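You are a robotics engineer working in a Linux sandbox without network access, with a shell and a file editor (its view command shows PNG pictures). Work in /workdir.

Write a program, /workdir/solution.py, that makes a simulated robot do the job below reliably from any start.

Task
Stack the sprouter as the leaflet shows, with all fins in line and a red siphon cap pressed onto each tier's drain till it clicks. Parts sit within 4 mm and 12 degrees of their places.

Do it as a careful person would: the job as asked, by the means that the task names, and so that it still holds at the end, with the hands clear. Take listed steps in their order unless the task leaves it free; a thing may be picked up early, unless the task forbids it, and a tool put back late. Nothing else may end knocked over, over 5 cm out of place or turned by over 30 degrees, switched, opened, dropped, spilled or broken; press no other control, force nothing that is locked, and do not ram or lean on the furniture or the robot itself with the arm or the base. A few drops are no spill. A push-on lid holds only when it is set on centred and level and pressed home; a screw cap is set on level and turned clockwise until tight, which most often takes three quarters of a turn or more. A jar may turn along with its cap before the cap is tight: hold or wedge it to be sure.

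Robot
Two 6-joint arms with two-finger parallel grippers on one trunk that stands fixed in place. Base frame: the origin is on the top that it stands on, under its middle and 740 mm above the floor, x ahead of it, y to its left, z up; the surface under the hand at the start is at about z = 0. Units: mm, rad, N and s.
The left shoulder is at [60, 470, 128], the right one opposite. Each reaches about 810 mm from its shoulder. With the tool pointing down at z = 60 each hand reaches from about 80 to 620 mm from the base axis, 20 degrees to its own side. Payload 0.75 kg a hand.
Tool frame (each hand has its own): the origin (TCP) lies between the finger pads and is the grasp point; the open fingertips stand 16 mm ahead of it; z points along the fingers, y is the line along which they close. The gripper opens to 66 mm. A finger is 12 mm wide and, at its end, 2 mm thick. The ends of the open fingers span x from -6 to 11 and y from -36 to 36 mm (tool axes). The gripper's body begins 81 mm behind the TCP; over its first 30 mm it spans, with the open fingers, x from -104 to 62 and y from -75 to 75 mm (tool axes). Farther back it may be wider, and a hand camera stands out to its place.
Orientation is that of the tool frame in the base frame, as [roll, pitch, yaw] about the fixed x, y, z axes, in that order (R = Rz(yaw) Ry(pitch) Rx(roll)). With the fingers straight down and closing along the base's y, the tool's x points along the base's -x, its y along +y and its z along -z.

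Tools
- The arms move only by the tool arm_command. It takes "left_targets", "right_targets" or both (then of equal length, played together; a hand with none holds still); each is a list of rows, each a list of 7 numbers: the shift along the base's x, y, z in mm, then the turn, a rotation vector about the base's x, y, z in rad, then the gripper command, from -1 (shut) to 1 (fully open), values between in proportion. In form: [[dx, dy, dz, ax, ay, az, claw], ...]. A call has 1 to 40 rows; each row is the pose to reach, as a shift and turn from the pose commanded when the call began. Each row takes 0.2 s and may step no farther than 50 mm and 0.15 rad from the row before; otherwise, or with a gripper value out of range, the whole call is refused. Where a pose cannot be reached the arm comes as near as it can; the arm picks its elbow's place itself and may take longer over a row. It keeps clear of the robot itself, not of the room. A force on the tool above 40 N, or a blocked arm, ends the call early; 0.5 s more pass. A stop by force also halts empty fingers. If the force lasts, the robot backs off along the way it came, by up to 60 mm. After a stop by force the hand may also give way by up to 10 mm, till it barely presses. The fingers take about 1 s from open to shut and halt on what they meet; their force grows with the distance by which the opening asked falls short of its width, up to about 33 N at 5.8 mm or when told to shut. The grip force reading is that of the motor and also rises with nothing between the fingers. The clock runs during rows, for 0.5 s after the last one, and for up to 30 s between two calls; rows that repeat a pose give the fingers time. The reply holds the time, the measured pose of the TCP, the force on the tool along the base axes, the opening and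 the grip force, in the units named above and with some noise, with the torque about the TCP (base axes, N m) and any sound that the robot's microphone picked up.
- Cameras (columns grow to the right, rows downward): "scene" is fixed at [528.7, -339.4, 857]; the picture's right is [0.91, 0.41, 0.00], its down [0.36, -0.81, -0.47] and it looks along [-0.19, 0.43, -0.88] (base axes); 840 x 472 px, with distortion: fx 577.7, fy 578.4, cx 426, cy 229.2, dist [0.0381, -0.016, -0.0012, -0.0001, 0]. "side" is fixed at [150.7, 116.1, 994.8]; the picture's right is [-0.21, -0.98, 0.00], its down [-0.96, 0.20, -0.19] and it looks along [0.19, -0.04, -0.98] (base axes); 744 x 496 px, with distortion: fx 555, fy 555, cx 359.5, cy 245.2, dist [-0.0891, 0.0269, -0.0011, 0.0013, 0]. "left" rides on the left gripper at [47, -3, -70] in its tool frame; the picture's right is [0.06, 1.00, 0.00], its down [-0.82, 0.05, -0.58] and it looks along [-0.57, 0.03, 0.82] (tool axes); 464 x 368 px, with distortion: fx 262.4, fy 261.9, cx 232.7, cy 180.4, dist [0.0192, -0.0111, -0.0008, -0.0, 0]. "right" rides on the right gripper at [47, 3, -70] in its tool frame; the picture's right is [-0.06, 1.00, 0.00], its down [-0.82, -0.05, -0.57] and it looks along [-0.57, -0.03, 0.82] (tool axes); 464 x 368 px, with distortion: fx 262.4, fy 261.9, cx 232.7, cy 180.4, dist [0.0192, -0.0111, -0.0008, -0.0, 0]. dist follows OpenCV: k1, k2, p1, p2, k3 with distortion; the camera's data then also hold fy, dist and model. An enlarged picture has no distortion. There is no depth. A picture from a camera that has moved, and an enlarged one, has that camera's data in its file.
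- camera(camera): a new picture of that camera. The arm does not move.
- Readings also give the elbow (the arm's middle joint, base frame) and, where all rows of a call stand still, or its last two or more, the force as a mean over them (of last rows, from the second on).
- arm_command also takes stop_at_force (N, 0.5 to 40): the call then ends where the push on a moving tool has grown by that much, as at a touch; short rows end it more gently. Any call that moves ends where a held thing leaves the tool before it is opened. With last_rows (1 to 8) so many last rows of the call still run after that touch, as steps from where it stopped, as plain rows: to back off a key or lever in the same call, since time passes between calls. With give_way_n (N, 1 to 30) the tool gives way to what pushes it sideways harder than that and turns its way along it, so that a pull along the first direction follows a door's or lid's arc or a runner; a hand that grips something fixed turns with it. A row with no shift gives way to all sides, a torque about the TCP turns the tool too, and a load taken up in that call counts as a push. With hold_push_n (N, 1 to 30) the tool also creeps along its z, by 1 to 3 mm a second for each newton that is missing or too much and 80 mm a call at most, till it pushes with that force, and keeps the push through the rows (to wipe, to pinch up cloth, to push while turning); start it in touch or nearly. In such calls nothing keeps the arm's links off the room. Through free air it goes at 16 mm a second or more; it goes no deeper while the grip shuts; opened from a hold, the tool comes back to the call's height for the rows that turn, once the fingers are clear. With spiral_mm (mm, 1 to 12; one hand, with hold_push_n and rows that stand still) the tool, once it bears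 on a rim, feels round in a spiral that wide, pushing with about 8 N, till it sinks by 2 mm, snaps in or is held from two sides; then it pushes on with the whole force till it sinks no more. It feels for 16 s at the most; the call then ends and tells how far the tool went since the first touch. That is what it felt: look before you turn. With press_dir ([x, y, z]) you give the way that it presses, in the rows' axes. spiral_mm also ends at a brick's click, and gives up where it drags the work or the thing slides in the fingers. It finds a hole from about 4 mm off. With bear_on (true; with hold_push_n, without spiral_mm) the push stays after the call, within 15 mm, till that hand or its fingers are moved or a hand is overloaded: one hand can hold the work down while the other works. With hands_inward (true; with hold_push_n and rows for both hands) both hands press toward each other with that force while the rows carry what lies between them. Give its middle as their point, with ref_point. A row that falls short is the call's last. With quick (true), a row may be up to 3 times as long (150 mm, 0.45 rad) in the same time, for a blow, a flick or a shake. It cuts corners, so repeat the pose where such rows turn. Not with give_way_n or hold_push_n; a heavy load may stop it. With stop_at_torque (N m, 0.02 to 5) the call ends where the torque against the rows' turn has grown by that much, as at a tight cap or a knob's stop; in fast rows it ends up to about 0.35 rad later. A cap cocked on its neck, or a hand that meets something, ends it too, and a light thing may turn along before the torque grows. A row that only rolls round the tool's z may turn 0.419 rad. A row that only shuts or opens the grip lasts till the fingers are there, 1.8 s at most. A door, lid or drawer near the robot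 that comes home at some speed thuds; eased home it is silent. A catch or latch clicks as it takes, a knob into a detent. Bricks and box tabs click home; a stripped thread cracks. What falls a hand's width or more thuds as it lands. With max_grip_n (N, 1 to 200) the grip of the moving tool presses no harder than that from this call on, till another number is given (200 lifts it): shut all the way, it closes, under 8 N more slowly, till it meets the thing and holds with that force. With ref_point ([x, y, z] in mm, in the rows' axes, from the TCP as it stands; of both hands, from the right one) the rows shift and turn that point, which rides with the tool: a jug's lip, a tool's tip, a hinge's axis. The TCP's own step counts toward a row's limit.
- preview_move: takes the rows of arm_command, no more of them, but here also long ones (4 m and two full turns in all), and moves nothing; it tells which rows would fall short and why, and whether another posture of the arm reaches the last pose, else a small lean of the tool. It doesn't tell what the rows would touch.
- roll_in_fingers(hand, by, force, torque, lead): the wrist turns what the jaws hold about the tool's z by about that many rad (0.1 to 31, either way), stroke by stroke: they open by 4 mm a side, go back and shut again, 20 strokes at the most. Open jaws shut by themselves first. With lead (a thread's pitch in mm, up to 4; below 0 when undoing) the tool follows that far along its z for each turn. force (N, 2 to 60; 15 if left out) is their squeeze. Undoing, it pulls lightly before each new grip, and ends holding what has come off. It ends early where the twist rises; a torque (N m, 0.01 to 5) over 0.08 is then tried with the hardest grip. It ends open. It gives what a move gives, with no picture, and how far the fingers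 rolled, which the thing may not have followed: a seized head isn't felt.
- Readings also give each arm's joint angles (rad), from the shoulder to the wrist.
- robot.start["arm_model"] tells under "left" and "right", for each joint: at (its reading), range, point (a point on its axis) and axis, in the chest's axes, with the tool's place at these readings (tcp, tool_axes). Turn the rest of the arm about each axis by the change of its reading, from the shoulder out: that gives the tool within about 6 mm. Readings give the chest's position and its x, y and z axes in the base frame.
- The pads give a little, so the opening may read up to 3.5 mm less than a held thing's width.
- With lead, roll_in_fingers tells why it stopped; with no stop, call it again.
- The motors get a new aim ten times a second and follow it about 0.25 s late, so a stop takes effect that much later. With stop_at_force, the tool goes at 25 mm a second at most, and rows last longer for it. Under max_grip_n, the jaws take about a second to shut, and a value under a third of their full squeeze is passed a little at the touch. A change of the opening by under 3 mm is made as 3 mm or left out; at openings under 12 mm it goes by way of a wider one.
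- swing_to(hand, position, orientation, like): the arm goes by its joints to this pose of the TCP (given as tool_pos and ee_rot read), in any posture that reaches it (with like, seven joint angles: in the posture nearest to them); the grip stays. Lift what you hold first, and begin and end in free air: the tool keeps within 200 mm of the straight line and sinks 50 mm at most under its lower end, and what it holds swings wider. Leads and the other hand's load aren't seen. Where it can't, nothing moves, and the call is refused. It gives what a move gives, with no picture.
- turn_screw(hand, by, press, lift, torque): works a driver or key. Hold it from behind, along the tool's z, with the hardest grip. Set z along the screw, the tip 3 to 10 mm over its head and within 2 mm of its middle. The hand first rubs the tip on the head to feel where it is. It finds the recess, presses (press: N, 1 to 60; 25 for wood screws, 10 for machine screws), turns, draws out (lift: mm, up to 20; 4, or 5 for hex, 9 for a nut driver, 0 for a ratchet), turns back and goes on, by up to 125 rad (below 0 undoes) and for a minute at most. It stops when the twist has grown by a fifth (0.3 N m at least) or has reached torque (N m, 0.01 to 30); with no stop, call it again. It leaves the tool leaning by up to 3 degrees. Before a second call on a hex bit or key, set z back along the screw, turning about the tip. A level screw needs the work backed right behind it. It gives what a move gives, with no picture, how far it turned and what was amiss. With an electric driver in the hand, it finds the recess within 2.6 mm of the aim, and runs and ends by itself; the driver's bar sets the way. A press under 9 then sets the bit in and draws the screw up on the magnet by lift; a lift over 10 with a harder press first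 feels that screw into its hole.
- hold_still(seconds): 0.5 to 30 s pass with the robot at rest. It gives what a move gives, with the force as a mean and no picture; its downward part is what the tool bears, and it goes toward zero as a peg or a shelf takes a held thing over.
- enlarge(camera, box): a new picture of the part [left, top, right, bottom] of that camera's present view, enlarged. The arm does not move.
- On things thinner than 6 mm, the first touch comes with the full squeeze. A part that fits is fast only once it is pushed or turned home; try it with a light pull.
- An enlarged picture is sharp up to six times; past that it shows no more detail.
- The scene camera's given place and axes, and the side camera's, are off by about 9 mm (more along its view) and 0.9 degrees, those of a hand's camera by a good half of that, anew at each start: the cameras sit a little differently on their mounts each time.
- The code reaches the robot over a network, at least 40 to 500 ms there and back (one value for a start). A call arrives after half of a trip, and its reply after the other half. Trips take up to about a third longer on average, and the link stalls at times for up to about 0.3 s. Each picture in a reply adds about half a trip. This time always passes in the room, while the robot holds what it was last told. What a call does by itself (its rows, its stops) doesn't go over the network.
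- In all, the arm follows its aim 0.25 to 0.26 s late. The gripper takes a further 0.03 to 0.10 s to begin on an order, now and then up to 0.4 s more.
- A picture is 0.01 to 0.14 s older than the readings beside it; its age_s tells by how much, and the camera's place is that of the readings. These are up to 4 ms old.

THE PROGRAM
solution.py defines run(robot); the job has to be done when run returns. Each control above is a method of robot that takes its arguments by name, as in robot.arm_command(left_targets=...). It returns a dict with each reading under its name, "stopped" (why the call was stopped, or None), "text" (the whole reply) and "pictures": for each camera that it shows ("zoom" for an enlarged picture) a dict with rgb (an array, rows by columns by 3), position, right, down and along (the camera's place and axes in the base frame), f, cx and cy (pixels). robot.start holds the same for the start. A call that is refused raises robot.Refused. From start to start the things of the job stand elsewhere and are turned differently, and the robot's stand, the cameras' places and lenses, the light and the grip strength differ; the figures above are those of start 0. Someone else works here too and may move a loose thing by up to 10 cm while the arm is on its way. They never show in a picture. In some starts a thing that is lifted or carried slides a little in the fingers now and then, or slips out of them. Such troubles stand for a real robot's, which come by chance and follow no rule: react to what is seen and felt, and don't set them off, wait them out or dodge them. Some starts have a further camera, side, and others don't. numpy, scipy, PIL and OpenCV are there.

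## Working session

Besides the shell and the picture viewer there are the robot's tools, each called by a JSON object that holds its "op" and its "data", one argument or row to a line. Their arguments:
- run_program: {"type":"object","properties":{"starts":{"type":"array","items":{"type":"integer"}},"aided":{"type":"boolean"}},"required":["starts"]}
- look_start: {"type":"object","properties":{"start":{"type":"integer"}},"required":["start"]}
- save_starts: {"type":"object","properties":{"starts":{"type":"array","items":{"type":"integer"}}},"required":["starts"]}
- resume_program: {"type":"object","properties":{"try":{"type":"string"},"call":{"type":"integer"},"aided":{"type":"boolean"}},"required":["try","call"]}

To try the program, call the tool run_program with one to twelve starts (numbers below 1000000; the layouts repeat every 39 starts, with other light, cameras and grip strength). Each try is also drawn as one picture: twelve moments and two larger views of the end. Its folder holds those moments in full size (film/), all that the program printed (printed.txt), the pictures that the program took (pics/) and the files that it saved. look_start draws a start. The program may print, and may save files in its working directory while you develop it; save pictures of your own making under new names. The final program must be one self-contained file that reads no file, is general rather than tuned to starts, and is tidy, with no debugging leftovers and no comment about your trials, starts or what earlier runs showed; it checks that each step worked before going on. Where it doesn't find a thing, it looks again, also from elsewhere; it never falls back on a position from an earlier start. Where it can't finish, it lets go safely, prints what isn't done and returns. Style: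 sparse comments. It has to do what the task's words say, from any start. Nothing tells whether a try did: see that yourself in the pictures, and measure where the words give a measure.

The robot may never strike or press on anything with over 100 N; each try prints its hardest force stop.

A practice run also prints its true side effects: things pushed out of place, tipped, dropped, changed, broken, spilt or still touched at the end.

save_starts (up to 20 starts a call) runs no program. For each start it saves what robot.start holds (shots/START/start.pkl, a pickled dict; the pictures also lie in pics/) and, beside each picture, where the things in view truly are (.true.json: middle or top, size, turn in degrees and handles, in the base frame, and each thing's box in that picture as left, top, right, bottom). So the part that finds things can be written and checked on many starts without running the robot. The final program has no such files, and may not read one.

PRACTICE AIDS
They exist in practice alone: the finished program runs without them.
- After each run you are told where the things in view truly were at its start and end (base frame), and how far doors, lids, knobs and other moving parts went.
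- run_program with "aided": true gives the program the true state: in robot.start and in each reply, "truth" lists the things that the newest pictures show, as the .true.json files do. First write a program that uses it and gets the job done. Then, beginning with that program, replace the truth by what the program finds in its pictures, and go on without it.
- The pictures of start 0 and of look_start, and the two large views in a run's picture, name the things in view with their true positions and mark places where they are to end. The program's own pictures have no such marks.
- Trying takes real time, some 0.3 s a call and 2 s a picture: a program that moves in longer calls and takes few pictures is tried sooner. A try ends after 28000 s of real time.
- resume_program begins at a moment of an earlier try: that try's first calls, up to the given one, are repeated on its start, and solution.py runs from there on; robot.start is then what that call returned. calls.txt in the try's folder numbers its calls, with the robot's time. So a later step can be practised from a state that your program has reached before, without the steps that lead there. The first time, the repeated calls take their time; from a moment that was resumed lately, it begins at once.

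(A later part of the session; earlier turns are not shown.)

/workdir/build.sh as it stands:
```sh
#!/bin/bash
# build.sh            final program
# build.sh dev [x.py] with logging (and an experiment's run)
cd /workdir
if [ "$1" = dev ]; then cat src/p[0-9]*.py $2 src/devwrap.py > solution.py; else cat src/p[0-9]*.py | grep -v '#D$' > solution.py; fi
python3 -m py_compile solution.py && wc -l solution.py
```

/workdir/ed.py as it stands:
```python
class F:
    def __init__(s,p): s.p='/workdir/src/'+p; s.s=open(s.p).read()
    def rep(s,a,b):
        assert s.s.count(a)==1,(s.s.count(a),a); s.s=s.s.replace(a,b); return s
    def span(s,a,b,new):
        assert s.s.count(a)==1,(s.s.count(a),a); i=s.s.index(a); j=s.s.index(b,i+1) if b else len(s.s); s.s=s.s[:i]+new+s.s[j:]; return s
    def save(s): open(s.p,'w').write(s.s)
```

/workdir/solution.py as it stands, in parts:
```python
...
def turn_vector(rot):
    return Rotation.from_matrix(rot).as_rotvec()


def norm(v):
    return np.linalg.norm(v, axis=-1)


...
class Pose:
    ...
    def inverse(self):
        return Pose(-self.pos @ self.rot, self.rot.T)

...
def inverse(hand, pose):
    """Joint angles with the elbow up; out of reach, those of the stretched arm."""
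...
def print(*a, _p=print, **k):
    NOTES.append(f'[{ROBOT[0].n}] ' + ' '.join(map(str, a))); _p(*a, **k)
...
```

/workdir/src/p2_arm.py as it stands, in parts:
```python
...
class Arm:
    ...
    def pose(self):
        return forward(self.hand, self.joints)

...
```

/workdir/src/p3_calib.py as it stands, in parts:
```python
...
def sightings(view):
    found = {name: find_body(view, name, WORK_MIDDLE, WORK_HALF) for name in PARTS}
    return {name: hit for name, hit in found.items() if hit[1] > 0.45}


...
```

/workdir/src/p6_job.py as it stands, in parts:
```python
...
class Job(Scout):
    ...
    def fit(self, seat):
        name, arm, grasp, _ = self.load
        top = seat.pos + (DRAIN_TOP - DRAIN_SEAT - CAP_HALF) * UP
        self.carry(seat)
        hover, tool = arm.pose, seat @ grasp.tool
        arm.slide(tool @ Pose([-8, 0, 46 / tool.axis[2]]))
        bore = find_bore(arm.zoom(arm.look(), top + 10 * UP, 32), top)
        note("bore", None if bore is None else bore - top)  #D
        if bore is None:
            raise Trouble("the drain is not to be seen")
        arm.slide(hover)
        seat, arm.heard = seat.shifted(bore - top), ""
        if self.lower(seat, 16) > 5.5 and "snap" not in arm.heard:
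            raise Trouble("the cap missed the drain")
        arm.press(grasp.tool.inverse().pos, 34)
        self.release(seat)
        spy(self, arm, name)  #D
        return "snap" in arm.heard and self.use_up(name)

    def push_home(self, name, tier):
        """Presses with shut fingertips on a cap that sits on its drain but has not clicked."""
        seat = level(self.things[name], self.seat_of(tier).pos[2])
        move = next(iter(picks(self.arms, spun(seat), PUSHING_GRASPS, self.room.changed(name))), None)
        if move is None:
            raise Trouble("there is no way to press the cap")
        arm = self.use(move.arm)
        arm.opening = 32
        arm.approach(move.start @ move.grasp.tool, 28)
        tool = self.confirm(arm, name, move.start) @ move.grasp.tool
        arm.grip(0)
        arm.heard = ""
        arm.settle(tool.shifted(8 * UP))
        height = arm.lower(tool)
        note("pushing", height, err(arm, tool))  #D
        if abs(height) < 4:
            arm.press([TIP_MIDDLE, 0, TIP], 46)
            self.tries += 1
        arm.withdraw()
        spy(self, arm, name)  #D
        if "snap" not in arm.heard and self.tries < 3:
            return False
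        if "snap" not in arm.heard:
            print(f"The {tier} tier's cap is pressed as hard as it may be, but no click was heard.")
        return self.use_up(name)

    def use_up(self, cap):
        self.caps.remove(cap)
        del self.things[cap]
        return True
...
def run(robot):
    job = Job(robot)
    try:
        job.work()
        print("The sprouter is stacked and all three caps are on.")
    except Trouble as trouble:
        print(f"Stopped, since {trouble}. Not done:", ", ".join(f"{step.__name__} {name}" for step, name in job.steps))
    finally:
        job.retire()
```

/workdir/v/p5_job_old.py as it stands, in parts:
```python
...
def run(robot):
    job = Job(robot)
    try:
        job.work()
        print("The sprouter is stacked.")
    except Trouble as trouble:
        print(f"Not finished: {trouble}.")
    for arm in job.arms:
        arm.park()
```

{"op": "run_program", "data": {
  "starts": [125,128,130,131],
  "aided": true
}}

```text
start 125: the program ran to its end; ended at 2497 s after 1417 calls; force stops 0; side effects: none; picture: runs/028_start125/film.png
truly, at the start (base frame, mm): drip dish middle [304.0, 100.0, 20.0], turned -90.0 degrees; wheat tier middle [158.0, -80.0, 21.0], turned -138.0 degrees; lentil tier middle [463.0, 275.0, 21.0], turned -49.0 degrees; radish tier middle [264.0, 305.0, 21.0], turned -23.0 degrees; sprouter lid middle [423.0, -66.0, 17.0], turned -96.0 degrees; siphon cap middle [536.0, -101.0, 9.0], turned 102.0 degrees; siphon cap middle [597.0, -161.0, 9.0], turned 77.0 degrees; siphon cap middle [393.0, 454.0, 9.0], turned -92.0 degrees; pineapple cube middle [319.0, -255.0, 25.0], turned -89.0 degrees; carrot stub middle [381.0, -254.0, 19.0], turned -89.0 degrees; cucumber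 round middle [445.0, -252.0, 24.0], turned -69.0 degrees; apple wedge middle [253.0, -252.0, 18.0], turned -68.0 degrees; kale floret middle [510.0, -253.0, 23.0], turned -85.0 degrees; carrot stub middle [381.0, -325.0, 19.0], turned -111.0 degrees; pineapple cube middle [318.0, -326.0, 25.0], turned -66.0 degrees; shallow foil pan middle [382.0, -325.0, 11.0], turned -90.0 degrees
truly, at the end (base frame, mm): drip dish middle [304.0, 100.0, 20.0], turned -90.0 degrees; wheat tier middle [303.0, 101.0, 54.0], turned -91.0 degrees; lentil tier middle [308.0, 98.0, 89.0], turned 30.0 degrees; radish tier middle [307.0, 105.0, 124.0], turned 150.0 degrees; sprouter lid middle [423.0, -66.0, 17.0], turned -96.0 degrees; apple wedge middle [255.0, -397.0, 18.0], turned -109.0 degrees; pineapple cube middle [316.0, -395.0, 25.0], turned -105.0 degrees; apple wedge middle [253.0, -326.0, 18.0], turned -108.0 degrees; pineapple cube middle [318.0, -326.0, 25.0], turned -66.0 degrees; carrot stub middle [382.0, -395.0, 19.0], turned -70.0 degrees; week box middle [324.0, -650.0, 30.0], turned -90.0 degrees; carrot stub middle [381.0, -325.0, 19.0], turned -111.0 degrees; cucumber round middle [445.0, -397.0, 24.0], turned -70.0 degrees; shallow foil pan middle [382.0, -325.0, 11.0], turned -90.0 degrees; pineapple cube middle [319.0, -255.0, 25.0], turned -89.0 degrees; apple wedge middle [253.0, -252.0, 18.0], turned -68.0 degrees
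Trying again: the green has moved.
Trying again: the green has moved.
INJECTED cap 3 seat -14
    [([536.0, -101.0, 9.0], 90), ([361.0, 108.0, 51.0], 13)] goal [346.  98.  53.]
Trying again: injected.
Trying again: a cap was not where it had been.
Trying again: no cap is to be seen.
Trying again: no cap is to be seen.
Trying again: no cap is to be seen.
Trying again: no cap is to be seen.
Trying again: no cap is to be seen.
Trying again: no cap is to be seen.
Trying again: no cap is to be seen.
Trying again: no cap is to be seen.
Trying again: no cap is to be seen.
Trying again: no cap is to be seen.
Trying again: no cap is to be seen.
Trying again: no cap is to be seen.
Trying again: no cap is to be seen.
Trying again: no cap is to be seen.
Trying again: no cap is to be seen.
Trying again: no cap is to be seen.
Stopped, since a step keeps failing. Not done: cap teal, centre teal, stack lid, centre lid
calls 1417

start 128: the program ran to its end; ended at 1117 s after 781 calls; force stops 0; side effects: none; picture: runs/028_start128/film.png
truly, at the start (base frame, mm): drip dish middle [268.0, 114.0, 20.0], turned -84.0 degrees; wheat tier middle [145.0, -48.0, 21.0], turned -86.0 degrees; lentil tier middle [460.0, 248.0, 21.0], turned -38.0 degrees; radish tier middle [229.0, 291.0, 21.0], turned -94.0 degrees; sprouter lid middle [468.0, 47.0, 17.0], turned -78.0 degrees; siphon cap middle [329.0, -109.0, 13.0], turned 57.0 degrees; siphon cap middle [497.0, -67.0, 9.0], turned -6.0 degrees; siphon cap middle [349.0, 473.0, 9.0], turned 57.0 degrees; pineapple cube middle [319.0, -205.0, 25.0], turned -89.0 degrees; carrot stub middle [382.0, -204.0, 19.0], turned -89.0 degrees; cucumber round middle [445.0, -202.0, 24.0], turned -69.0 degrees;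 apple wedge middle [253.0, -202.0, 18.0], turned -68.0 degrees; kale floret middle [510.0, -202.0, 23.0], turned -85.0 degrees; carrot stub middle [381.0, -275.0, 19.0], turned -111.0 degrees; pineapple cube middle [318.0, -276.0, 25.0], turned -66.0 degrees; shallow foil pan middle [382.0, -275.0, 11.0], turned -90.0 degrees
truly, at the end (base frame, mm): drip dish middle [268.0, 114.0, 20.0], turned -84.0 degrees; wheat tier middle [268.0, 114.0, 54.0], turned -83.0 degrees; lentil tier middle [274.0, 111.0, 89.0], turned 37.0 degrees; radish tier middle [274.0, 118.0, 124.0], turned 157.0 degrees; sprouter lid middle [280.0, 116.0, 155.0], turned -84.0 degrees; siphon cap middle [267.0, 87.0, 123.0], turned -5.0 degrees; week box middle [324.0, -600.0, 30.0], turned -90.0 degrees; apple wedge middle [256.0, -347.0, 18.0], turned -109.0 degrees; pineapple cube middle [316.0, -345.0, 25.0], turned -105.0 degrees; carrot stub middle [382.0, -345.0, 19.0], turned -70.0 degrees; apple wedge middle [253.0, -276.0, 18.0], turned -108.0 degrees; pineapple cube middle [318.0, -276.0, 25.0], turned -66.0 degrees; cucumber round middle [445.0, -347.0, 24.0], turned -70.0 degrees; carrot stub middle [381.0, -275.0, 19.0], turned -111.0 degrees; shallow foil pan middle [382.0, -275.0, 11.0], turned -90.0 degrees; pineapple cube middle [319.0, -205.0, 25.0], turned -89.0 degrees
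INJECTED cap 2 seat 12
    [([329.0, -109.0, 13.0], 0), ([497.0, -67.0, 9.0], 90), ([287.0, 87.0, 46.0], 90)] goal [305. 122.  53.]
Trying again: injected.
The sprouter is stacked and all three caps are on.
calls 781

start 130: the program ran to its end; ended at 1193 s after 897 calls; force stops 0; side effects: none; picture: runs/028_start130/film.png
truly, at the start (base frame, mm): drip dish middle [273.0, 130.0, 20.0], turned -77.0 degrees; wheat tier middle [262.0, -46.0, 21.0], turned 105.0 degrees; lentil tier middle [475.0, 244.0, 21.0], turned -40.0 degrees; radish tier middle [211.0, 330.0, 21.0], turned 151.0 degrees; sprouter lid middle [454.0, 32.0, 17.0], turned -85.0 degrees; siphon cap middle [540.0, -92.0, 9.0], turned -58.0 degrees; siphon cap middle [486.0, -72.0, 9.0], turned 67.0 degrees; siphon cap middle [375.0, 406.0, 9.0], turned 71.0 degrees; pineapple cube middle [319.0, -205.0, 25.0], turned -89.0 degrees; apple wedge middle [253.0, -202.0, 18.0], turned -68.0 degrees; carrot stub middle [381.0, -204.0, 19.0], turned -89.0 degrees; cucumber round middle [445.0, -202.0, 24.0], turned -69.0 degrees; pineapple cube middle [318.0, -276.0, 25.0], turned -66.0 degrees; apple wedge middle [253.0, -276.0, 18.0], turned -108.0 degrees; carrot stub middle [381.0, -275.0, 19.0], turned -111.0 degrees; shallow foil pan middle [382.0, -275.0, 11.0], turned -90.0 degrees
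truly, at the end (base frame, mm): drip dish middle [272.0, 131.0, 20.0], turned -77.0 degrees; wheat tier middle [271.0, 131.0, 54.0], turned -76.0 degrees; lentil tier middle [276.0, 128.0, 89.0], turned 45.0 degrees; radish tier middle [275.0, 134.0, 124.0], turned 163.0 degrees; sprouter lid middle [281.0, 132.0, 155.0], turned -122.0 degrees; siphon cap middle [272.0, 102.0, 123.0], turned 31.0 degrees; week box middle [324.0, -600.0, 30.0], turned -90.0 degrees; apple wedge middle [255.0, -347.0, 18.0], turned -109.0 degrees; pineapple cube middle [316.0, -345.0, 25.0], turned -105.0 degrees; carrot stub middle [382.0, -345.0, 19.0], turned -70.0 degrees; apple wedge middle [253.0, -276.0, 18.0], turned -108.0 degrees; pineapple cube middle [318.0, -276.0, 25.0], turned -66.0 degrees; cucumber round middle [445.0, -347.0, 24.0], turned -70.0 degrees; carrot stub middle [381.0, -275.0, 19.0], turned -111.0 degrees; shallow foil pan middle [382.0, -275.0, 11.0], turned -90.0 degrees; pineapple cube middle [319.0, -205.0, 25.0], turned -89.0 degrees
INJECTED cap 1 seat -14
    [([486.0, -72.0, 9.0], 90), ([257.0, 165.0, 46.0], 90)] goal [317. 139.  53.]
Trying again: injected.
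The sprouter is stacked and all three caps are on.
calls 897

start 131: the program ran to its end; ended at 1370 s after 929 calls; force stops 0; side effects: none; picture: runs/028_start131/film.png
truly, at the start (base frame, mm): drip dish middle [264.0, 94.0, 20.0], turned -92.0 degrees; wheat tier middle [290.0, -87.0, 21.0], turned 132.0 degrees; lentil tier middle [475.0, 194.0, 21.0], turned -40.0 degrees; radish tier middle [173.0, 279.0, 21.0], turned -120.0 degrees; sprouter lid middle [488.0, 12.0, 17.0], turned -86.0 degrees; siphon cap middle [471.0, -111.0, 9.0], turned 58.0 degrees; siphon cap middle [593.0, -154.0, 9.0], turned 133.0 degrees; siphon cap middle [406.0, 413.0, 9.0], turned -26.0 degrees; pineapple cube middle [319.0, -255.0, 25.0], turned -89.0 degrees; apple wedge middle [253.0, -252.0, 18.0], turned -68.0 degrees; carrot stub middle [381.0, -254.0, 19.0], turned -89.0 degrees; cucumber round middle [445.0, -252.0, 24.0], turned -69.0 degrees; pineapple cube middle [318.0, -326.0, 25.0], turned -66.0 degrees; apple wedge middle [253.0, -326.0, 18.0], turned -108.0 degrees; carrot stub middle [381.0, -325.0, 19.0], turned -111.0 degrees; shallow foil pan middle [382.0, -325.0, 11.0], turned -90.0 degrees
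truly, at the end (base frame, mm): drip dish middle [264.0, 94.0, 20.0], turned -92.0 degrees; wheat tier middle [264.0, 94.0, 54.0], turned -91.0 degrees; lentil tier middle [270.0, 90.0, 89.0], turned 29.0 degrees; radish tier middle [270.0, 96.0, 124.0], turned 154.0 degrees; sprouter lid middle [276.0, 93.0, 155.0], turned -89.0 degrees; siphon cap middle [262.0, 65.0, 123.0], turned -75.0 degrees; apple wedge middle [255.0, -397.0, 18.0], turned -109.0 degrees; pineapple cube middle [316.0, -395.0, 25.0], turned -105.0 degrees; apple wedge middle [253.0, -326.0, 18.0], turned -108.0 degrees; pineapple cube middle [318.0, -326.0, 25.0], turned -66.0 degrees; carrot stub middle [382.0, -395.0, 19.0], turned -70.0 degrees; week box middle [324.0, -650.0, 30.0], turned -90.0 degrees; carrot stub middle [381.0, -325.0, 19.0], turned -111.0 degrees; cucumber round middle [445.0, -397.0, 24.0], turned -70.0 degrees; apple wedge middle [253.0, -252.0, 18.0], turned -68.0 degrees; shallow foil pan middle [382.0, -325.0, 11.0], turned -90.0 degrees
INJECTED cap 2 seat -14
    [([471.0, -111.0, 9.0], 90), ([291.0, 56.0, 46.0], 89)] goal [309.  94.  53.]
Trying again: injected.
The sprouter is stacked and all three caps are on.
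calls 929
```

```bash
cd /workdir; grep -A14 "INJECTED" runs/028_start125/notes.txt | cut -c1-140; grep "confirm green\|inspect green" runs/028_start125/notes.txt | head -8
```

```text
[258] INJECTED cap 3 seat -14
[259]     [([536.0, -101.0, 9.0], 90), ([361.0, 108.0, 51.0], 13)] goal [346.  98.  53.]
[259] Trying again: injected.
[263]    spy cap 3 [359.1 103.2 103.6] true [361.0, 108.0, 51.0] 17.0 tilt 13 [37.0, 66.0] gap 0.0
[272] inspect cap 3 [361.2 101.6  46. ] [-0.7  0.7  0. ] 0.32
[275]       end 1.02
[275] inspect cap 3 [360.9 104.8  49.5] [0. 0. 1.] 0.35
[278]       end 1.01
[278] inspect cap 3 [360.9 105.1  48.8] [0. 0. 1.] 0.32
[283]       end 1.04
[283] inspect cap 3 [360.8 104.7  49.9] [-0.  0.  1.] 0.33
[283] Trying again: a cap was not where it had been.
[293] inspect cap 2 [ 593.  -164.3    9. ] [-0.8  0.5 -0. ] 0.57
[293] plan cap 2 right 7.08 [ 588.3 -171.8   20.1   57.6  160. ] [300. -25.   9. 180.  90.]
[302] confirm cap 2 [ 0.4 -0.  -0. ] 0.95
[56] inspect green [162.8 -90.3  -1.7 132.6   0.5] 0.8 0.95
[65] confirm green [-1.8  5.9  0.1] 0.59
[74] inspect green [162.7 -90.   -1.6 132.7   0.4] 0.81 0.97
[84] confirm green [  5.4 -10.1  -0.1] 0.58
[93] inspect green [162.9 -90.3  -1.7 132.7   0.4] 0.81 0.94
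[103] confirm green [-1.7  2.7 -0. ] 0.83
[147] inspect green [314.5  98.6  32.6 179.2   0.7] 0.72 0.65
[239] inspect green [314.4  98.2  32.5 178.6   1. ] 0.78 0.75
```

```bash
cd /workdir && cat src/p3_calib.py; python3 -m pyflakes --version 2>&1 | head -1; python3 -m pylint --version 2>&1 | head -1
```

```text
# ---------------------------------------------------------------- calibration

def sightings(view):
    found = {name: find_body(view, name, WORK_MIDDLE, WORK_HALF) for name in PARTS}
    return {name: hit for name, hit in found.items() if hit[1] > 0.45}


def consensus(seen):
    """For each part, the place on which most of its sightings agree."""
    places = {}
    for name in PARTS:
        hits = [found[name] for found in seen if name in found]
        votes = [[q ** 2 * (norm(other.pos - pose.pos) < 50) for other, q in hits] for pose, _ in hits]
        if hits:
            middle = np.average([pose.pos for pose, _ in hits], 0, max(votes, key=sum))
            places[name] = upright(middle * [1, 1, 0])
    return places


def varied_postures(arm, count, seed):
    """Postures that look at the parts and differ from each other as much as they can."""
    random, options = np.random.default_rng(seed + 1), []
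    points = [WORK_MIDDLE] + [arm.room.things[name].pos for name in PARTS if name in arm.room.things]
    while len(options) < 150:
        a, b = random.integers(len(points), size=2)
        point = 0.7 * points[a] + 0.3 * points[b] + random.normal(0, 25, 3) * [1, 1, 0]
        q = arm.reach(arm.vantage(point, random.uniform(-math.pi, math.pi), random.uniform(-30, 25) * DEG,
                                  random.uniform(260, 340)))
        if q is not None and q[4] > 0.55 and abs(q[3]) < 1.4 and arm.overhang(q, FULL_GAP) == 0:
            things, table = arm.clearance(q, FULL_GAP)
            if things > 55 and table > 120:
                options.append(q)
    chosen = [options[0]]
    while len(chosen) < count:
        chosen.append(max(options, key=lambda q: norm((q - np.array(chosen)) * [2, 2, 1.5, 1, 1.5, 0.5]).min()))
    return sorted(chosen, key=lambda q: q[5])


def adjust(arm, pictures, readings):
    """Fits joint offsets, the camera's mount and the parts' places to all pictures at once."""
    mounts = [read.inverse() @ given_pose(picture) for read, picture in zip(readings, pictures)]
    arm.given_mount = functools.reduce(lambda mean, k: between(mean, mounts[k], 1 / (k + 1)),
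                                       range(len(mounts)), mounts[0])
    arm.offsets = np.zeros(6)
    fingers = fit_fingers(pictures, arm.given_mount)
    arm.mount = first_mount = fingers.view.pose
    views = [arm.view_of(picture) for picture in pictures]
    postures = [inverse(arm.hand, view.tool) for view in views]
    seen = [sightings(view) for view in views]
    places = consensus(seen)
    names = list(places)

    def state(x):
        return (x[:6], first_mount.nudged(x[6:12]),
                {name: places[name].shifted([*shift, 0]) for name, shift in zip(names, x[12:].reshape(-1, 2))})

    def misfit(x):
        offsets, mount, parts = state(x)
        cameras = [forward(arm.hand, q + offsets) @ mount for q in postures]
        drift = np.mean([forward(arm.hand, q + offsets).pos - forward(arm.hand, q).pos for q in postures], 0)
        return np.concatenate([drift / 8, fingers.misfit(Pose(), mount)]
                              + [edges.misfit(parts[name], cameras[k]) for k, name, edges in matches])

    spread = [0.02] * 6 + [3] * 3 + [0.003] * 3 + [20] * 2 * len(names)
    matches = [(k, name, Edges(views[k], body_shapes(name), pose, 2)) for k, found in enumerate(seen)
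               for name, (pose, _) in found.items() if norm(pose.pos - places[name].pos) < 50]
    x = None
    for softness in (10, 3, 1):
        x = solve(misfit, spread, softness, x)
    for reach in (4, 2, 2):
        arm.offsets, arm.mount, parts = state(x)
        views = [arm.view_of(picture) for picture in pictures]
        matches = [(k, name, Edges(view, body_shapes(name), parts[name], reach))
                   for k, view in enumerate(views) for name in names]
        matches = [(k, name, edges) for k, name, edges in matches if edges.agreement(parts[name], within=reach) > 0.5]
        x = solve(misfit, spread, 0.2 * reach, x)
    arm.offsets, arm.mount, parts = state(x)
    good = [(k, name) for k, name, edges in matches
            if edges.agreement(parts[name], arm.view_of(pictures[k]).pose) > 0.45]
    return [pictures[k] for k in sorted({k for k, _ in good})], {name: parts[name] for _, name in good}


def calibrate(arm):
    """Calibrates an arm; returns the pictures that agree and the parts' places in them."""
    for seed in range(3):
        pictures, readings = [], []
        for q in varied_postures(arm, 9, seed):
            with contextlib.suppress(Trouble):
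                arm.travel(q)
            pictures.append(arm.robot.camera(camera=arm.hand)["pictures"][arm.hand])
            readings.append(arm.read)
        pictures, parts = adjust(arm, pictures, readings)
        note("calibrated", arm.hand, len(pictures), arm.offsets / DEG, list(parts))  #D
        if len(pictures) >= 7 and len(parts) >= 3:
            return pictures, parts
        arm.offsets = np.zeros(6)
    raise Trouble(f"the {arm.hand} camera does not see enough of the parts")


def tie_together(arms, places):
    """Turns both arms' frames about their waists until they agree on the parts; the parts' places."""
    def turned(k, angle):
        waist = Pose(SHOULDER[arms[k].hand])
        return {name: upright((waist @ upright([0, 0, 0], angle) @ waist.inverse()).apply(pose.pos))
                for name, pose in places[k].items()}

    def misfit(angles):
        first, second = turned(0, angles[0]), turned(1, angles[1])
        return np.ravel([first[name].pos - second[name].pos for name in first if name in second])

    angles = solve(misfit, [0.02] * 2, 1.5, solve(misfit, [0.02] * 2, 15))
    note("tied", angles / DEG, misfit(angles).reshape(-1, 3)[:, :2].ravel())  #D
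    for arm, angle in zip(arms, angles):
        arm.offsets = arm.offsets + [angle, 0, 0, 0, 0, 0]
    return {**turned(0, angles[0]), **turned(1, angles[1])}


def aligned_camera(view, parts):
    """A fixed camera's pose, corrected on the parts that it shows."""
    matches = [(Edges(view, body_shapes(name), pose, 2), upright(parts[name].pos))
               for name, (pose, _) in sightings(view).items() if name in parts and norm(pose.pos - parts[name].pos) < 60]

    def misfit(x):
        return np.concatenate([np.zeros(0)] + [edges.misfit(pose, view.pose.nudged(x)) for edges, pose in matches])

    spread = [9] * 3 + [0.016] * 3
    return view.pose.nudged(solve(misfit, spread, 1, solve(misfit, spread, 5)))
python3.13: No module named pyflakes
python3.13: No module named pylint
```

```bash
cd /workdir && python3 - <<'E'
from ed import F
F('p6_job.py').rep('''        if "snap" not in arm.heard and self.tries < 3:
            return False
        if "snap" not in arm.heard:
            print(f"The {tier} tier's cap is pressed as hard as it may be, but no click was heard.")
        return self.use_up(name)

    def use_up(self, cap):
        self.caps.remove(cap)
''','''        return ("snap" in arm.heard or self.tries >= 3) and self.use_up(name, arm)

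    def use_up(self, cap, arm):
        sound = "clicked home" if "snap" in arm.heard else "was pressed as hard as it may be, but gave no click"
        print(f"The {self.stacked[-1]} tier's cap {sound}.")
        self.caps.remove(cap)
''').rep('''return "snap" in arm.heard and self.use_up(name)''','''return "snap" in arm.heard and self.use_up(name, arm)''').rep('''        print("The sprouter is stacked and all three caps are on.")
    except Trouble as trouble:
        print(f"Stopped, since {trouble}. Not done:", ", ".join(f"{step.__name__} {name}" for step, name in job.steps))
''','''        print("The sprouter is stacked.")
    except Exception as error:
        print(f"Stopped: {error}. Not done:", ", ".join(f"{step.__name__} {name}" for step, name in job.steps))
''').save()
E
./build.sh && awk 'length>120' solution.py | wc -l && grep -n "note(\|spy(\|mark(\|flat(" solution.py | head; python3 - <<'E'
import ast,re,collections
src=open('/workdir/solution.py').read();t=ast.parse(src)
names=collections.Counter(re.findall(r'[A-Za-z_]\w*',src))
defs=[n.name for n in ast.walk(t) if isinstance(n,(ast.FunctionDef,ast.ClassDef))]+[x.id for n in t.body if isinstance(n,ast.Assign) for tt in n.targets for x in ast.walk(tt) if isinstance(x,ast.Name)]
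print('unused',[d for d in defs if names[d]<2])
for f in ast.walk(t):
    if isinstance(f,ast.FunctionDef):
        st={x.id for x in ast.walk(f) if isinstance(x,ast.Name) and isinstance(x.ctx,ast.Store)}|{a.arg for a in f.args.args};ld={x.id for x in ast.walk(f) if isinstance(x,ast.Name) and isinstance(x.ctx,ast.Load)}
        u=st-ld-{'_','self'}
        if u:print(f.name,u)
attrs=collections.Counter(x.attr for x in ast.walk(t) if isinstance(x,ast.Attribute) and isinstance(x.ctx,ast.Load))
print({x.attr for x in ast.walk(t) if isinstance(x,ast.Attribute) and isinstance(x.ctx,ast.Store)}-set(attrs))
E
```

```text
1867 solution.py
3
unused ['__matmul__']
set()
```

```bash
cd /workdir && awk 'length>120 {print FILENAME": "$0}' solution.py; grep -n "#" solution.py | cut -c1-130
```

```text
solution.py:         rows = [[float(v) for v in (*(p.pos - self.aim.pos), *turn_vector(p.rot @ self.aim.rot.T), claw)] for p in poses]
solution.py:                for name, (pose, _) in sightings(view).items() if name in parts and norm(pose.pos - parts[name].pos) < 60]
solution.py:                 way = inverse(move.arm.hand, goal @ move.grasp.tool) - inverse(move.arm.hand, move.start @ move.grasp.tool)
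21:# A part's frame has its origin under its axis and x toward the fin.
30:# A cap's frame has its origin in its middle and z toward the closed end.
32:# The leaflet's frame has its origin in the middle of its front foot and x toward its back.
175:# ---------------------------------------------------------------- pictures
265:# ---------------------------------------------------------------- fitting shapes to edges
414:# ---------------------------------------------------------------- finding things
441:        # Washed-out green passes for yellow, but never all over.
621:# ---------------------------------------------------------------- keeping clear
623:# Spheres (x, y, z, radius) round the gripper's rail, cameras and motor.
717:# ---------------------------------------------------------------- one arm
721:STIFFNESS = np.array([60, 300, 270, 15, 45, 10]) * 1e3  # N mm / rad
1019:# ---------------------------------------------------------------- calibration
1146:# ---------------------------------------------------------------- choosing holds and ways
1349:# ---------------------------------------------------------------- finding and measuring
1593:# ---------------------------------------------------------------- the job
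```

```bash
cd /workdir && python3 - <<'E'
from ed import F
F('p2_arm.py').rep('''        rows = [[float(v) for v in (*(p.pos - self.aim.pos), *turn_vector(p.rot @ self.aim.rot.T), claw)] for p in poses]''','''        rows = [np.r_[p.pos - self.aim.pos, turn_vector(p.rot @ self.aim.rot.T), claw].tolist() for p in poses]''').save()
F('p3_calib.py').rep('''               for name, (pose, _) in sightings(view).items() if name in parts and norm(pose.pos - parts[name].pos) < 60]''','''               for name, (pose, _) in sightings(view).items()
               if name in parts and norm(pose.pos - parts[name].pos) < 60]''').save()
F('p4_plan.py').rep('''                way = inverse(move.arm.hand, goal @ move.grasp.tool) - inverse(move.arm.hand, move.start @ move.grasp.tool)
                found.append(move._replace(cost=move.cost + costs[key] + extra + 0.2 * norm(way), goal=goal))''','''                first, last = (inverse(move.arm.hand, pose @ move.grasp.tool) for pose in (move.start, goal))
                found.append(move._replace(cost=move.cost + costs[key] + extra + 0.2 * norm(last - first), goal=goal))''').save()
E
./build.sh && awk 'length>120' solution.py | wc -l; cp solution.py final_v1.py
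```

```text
1868 solution.py
0
```

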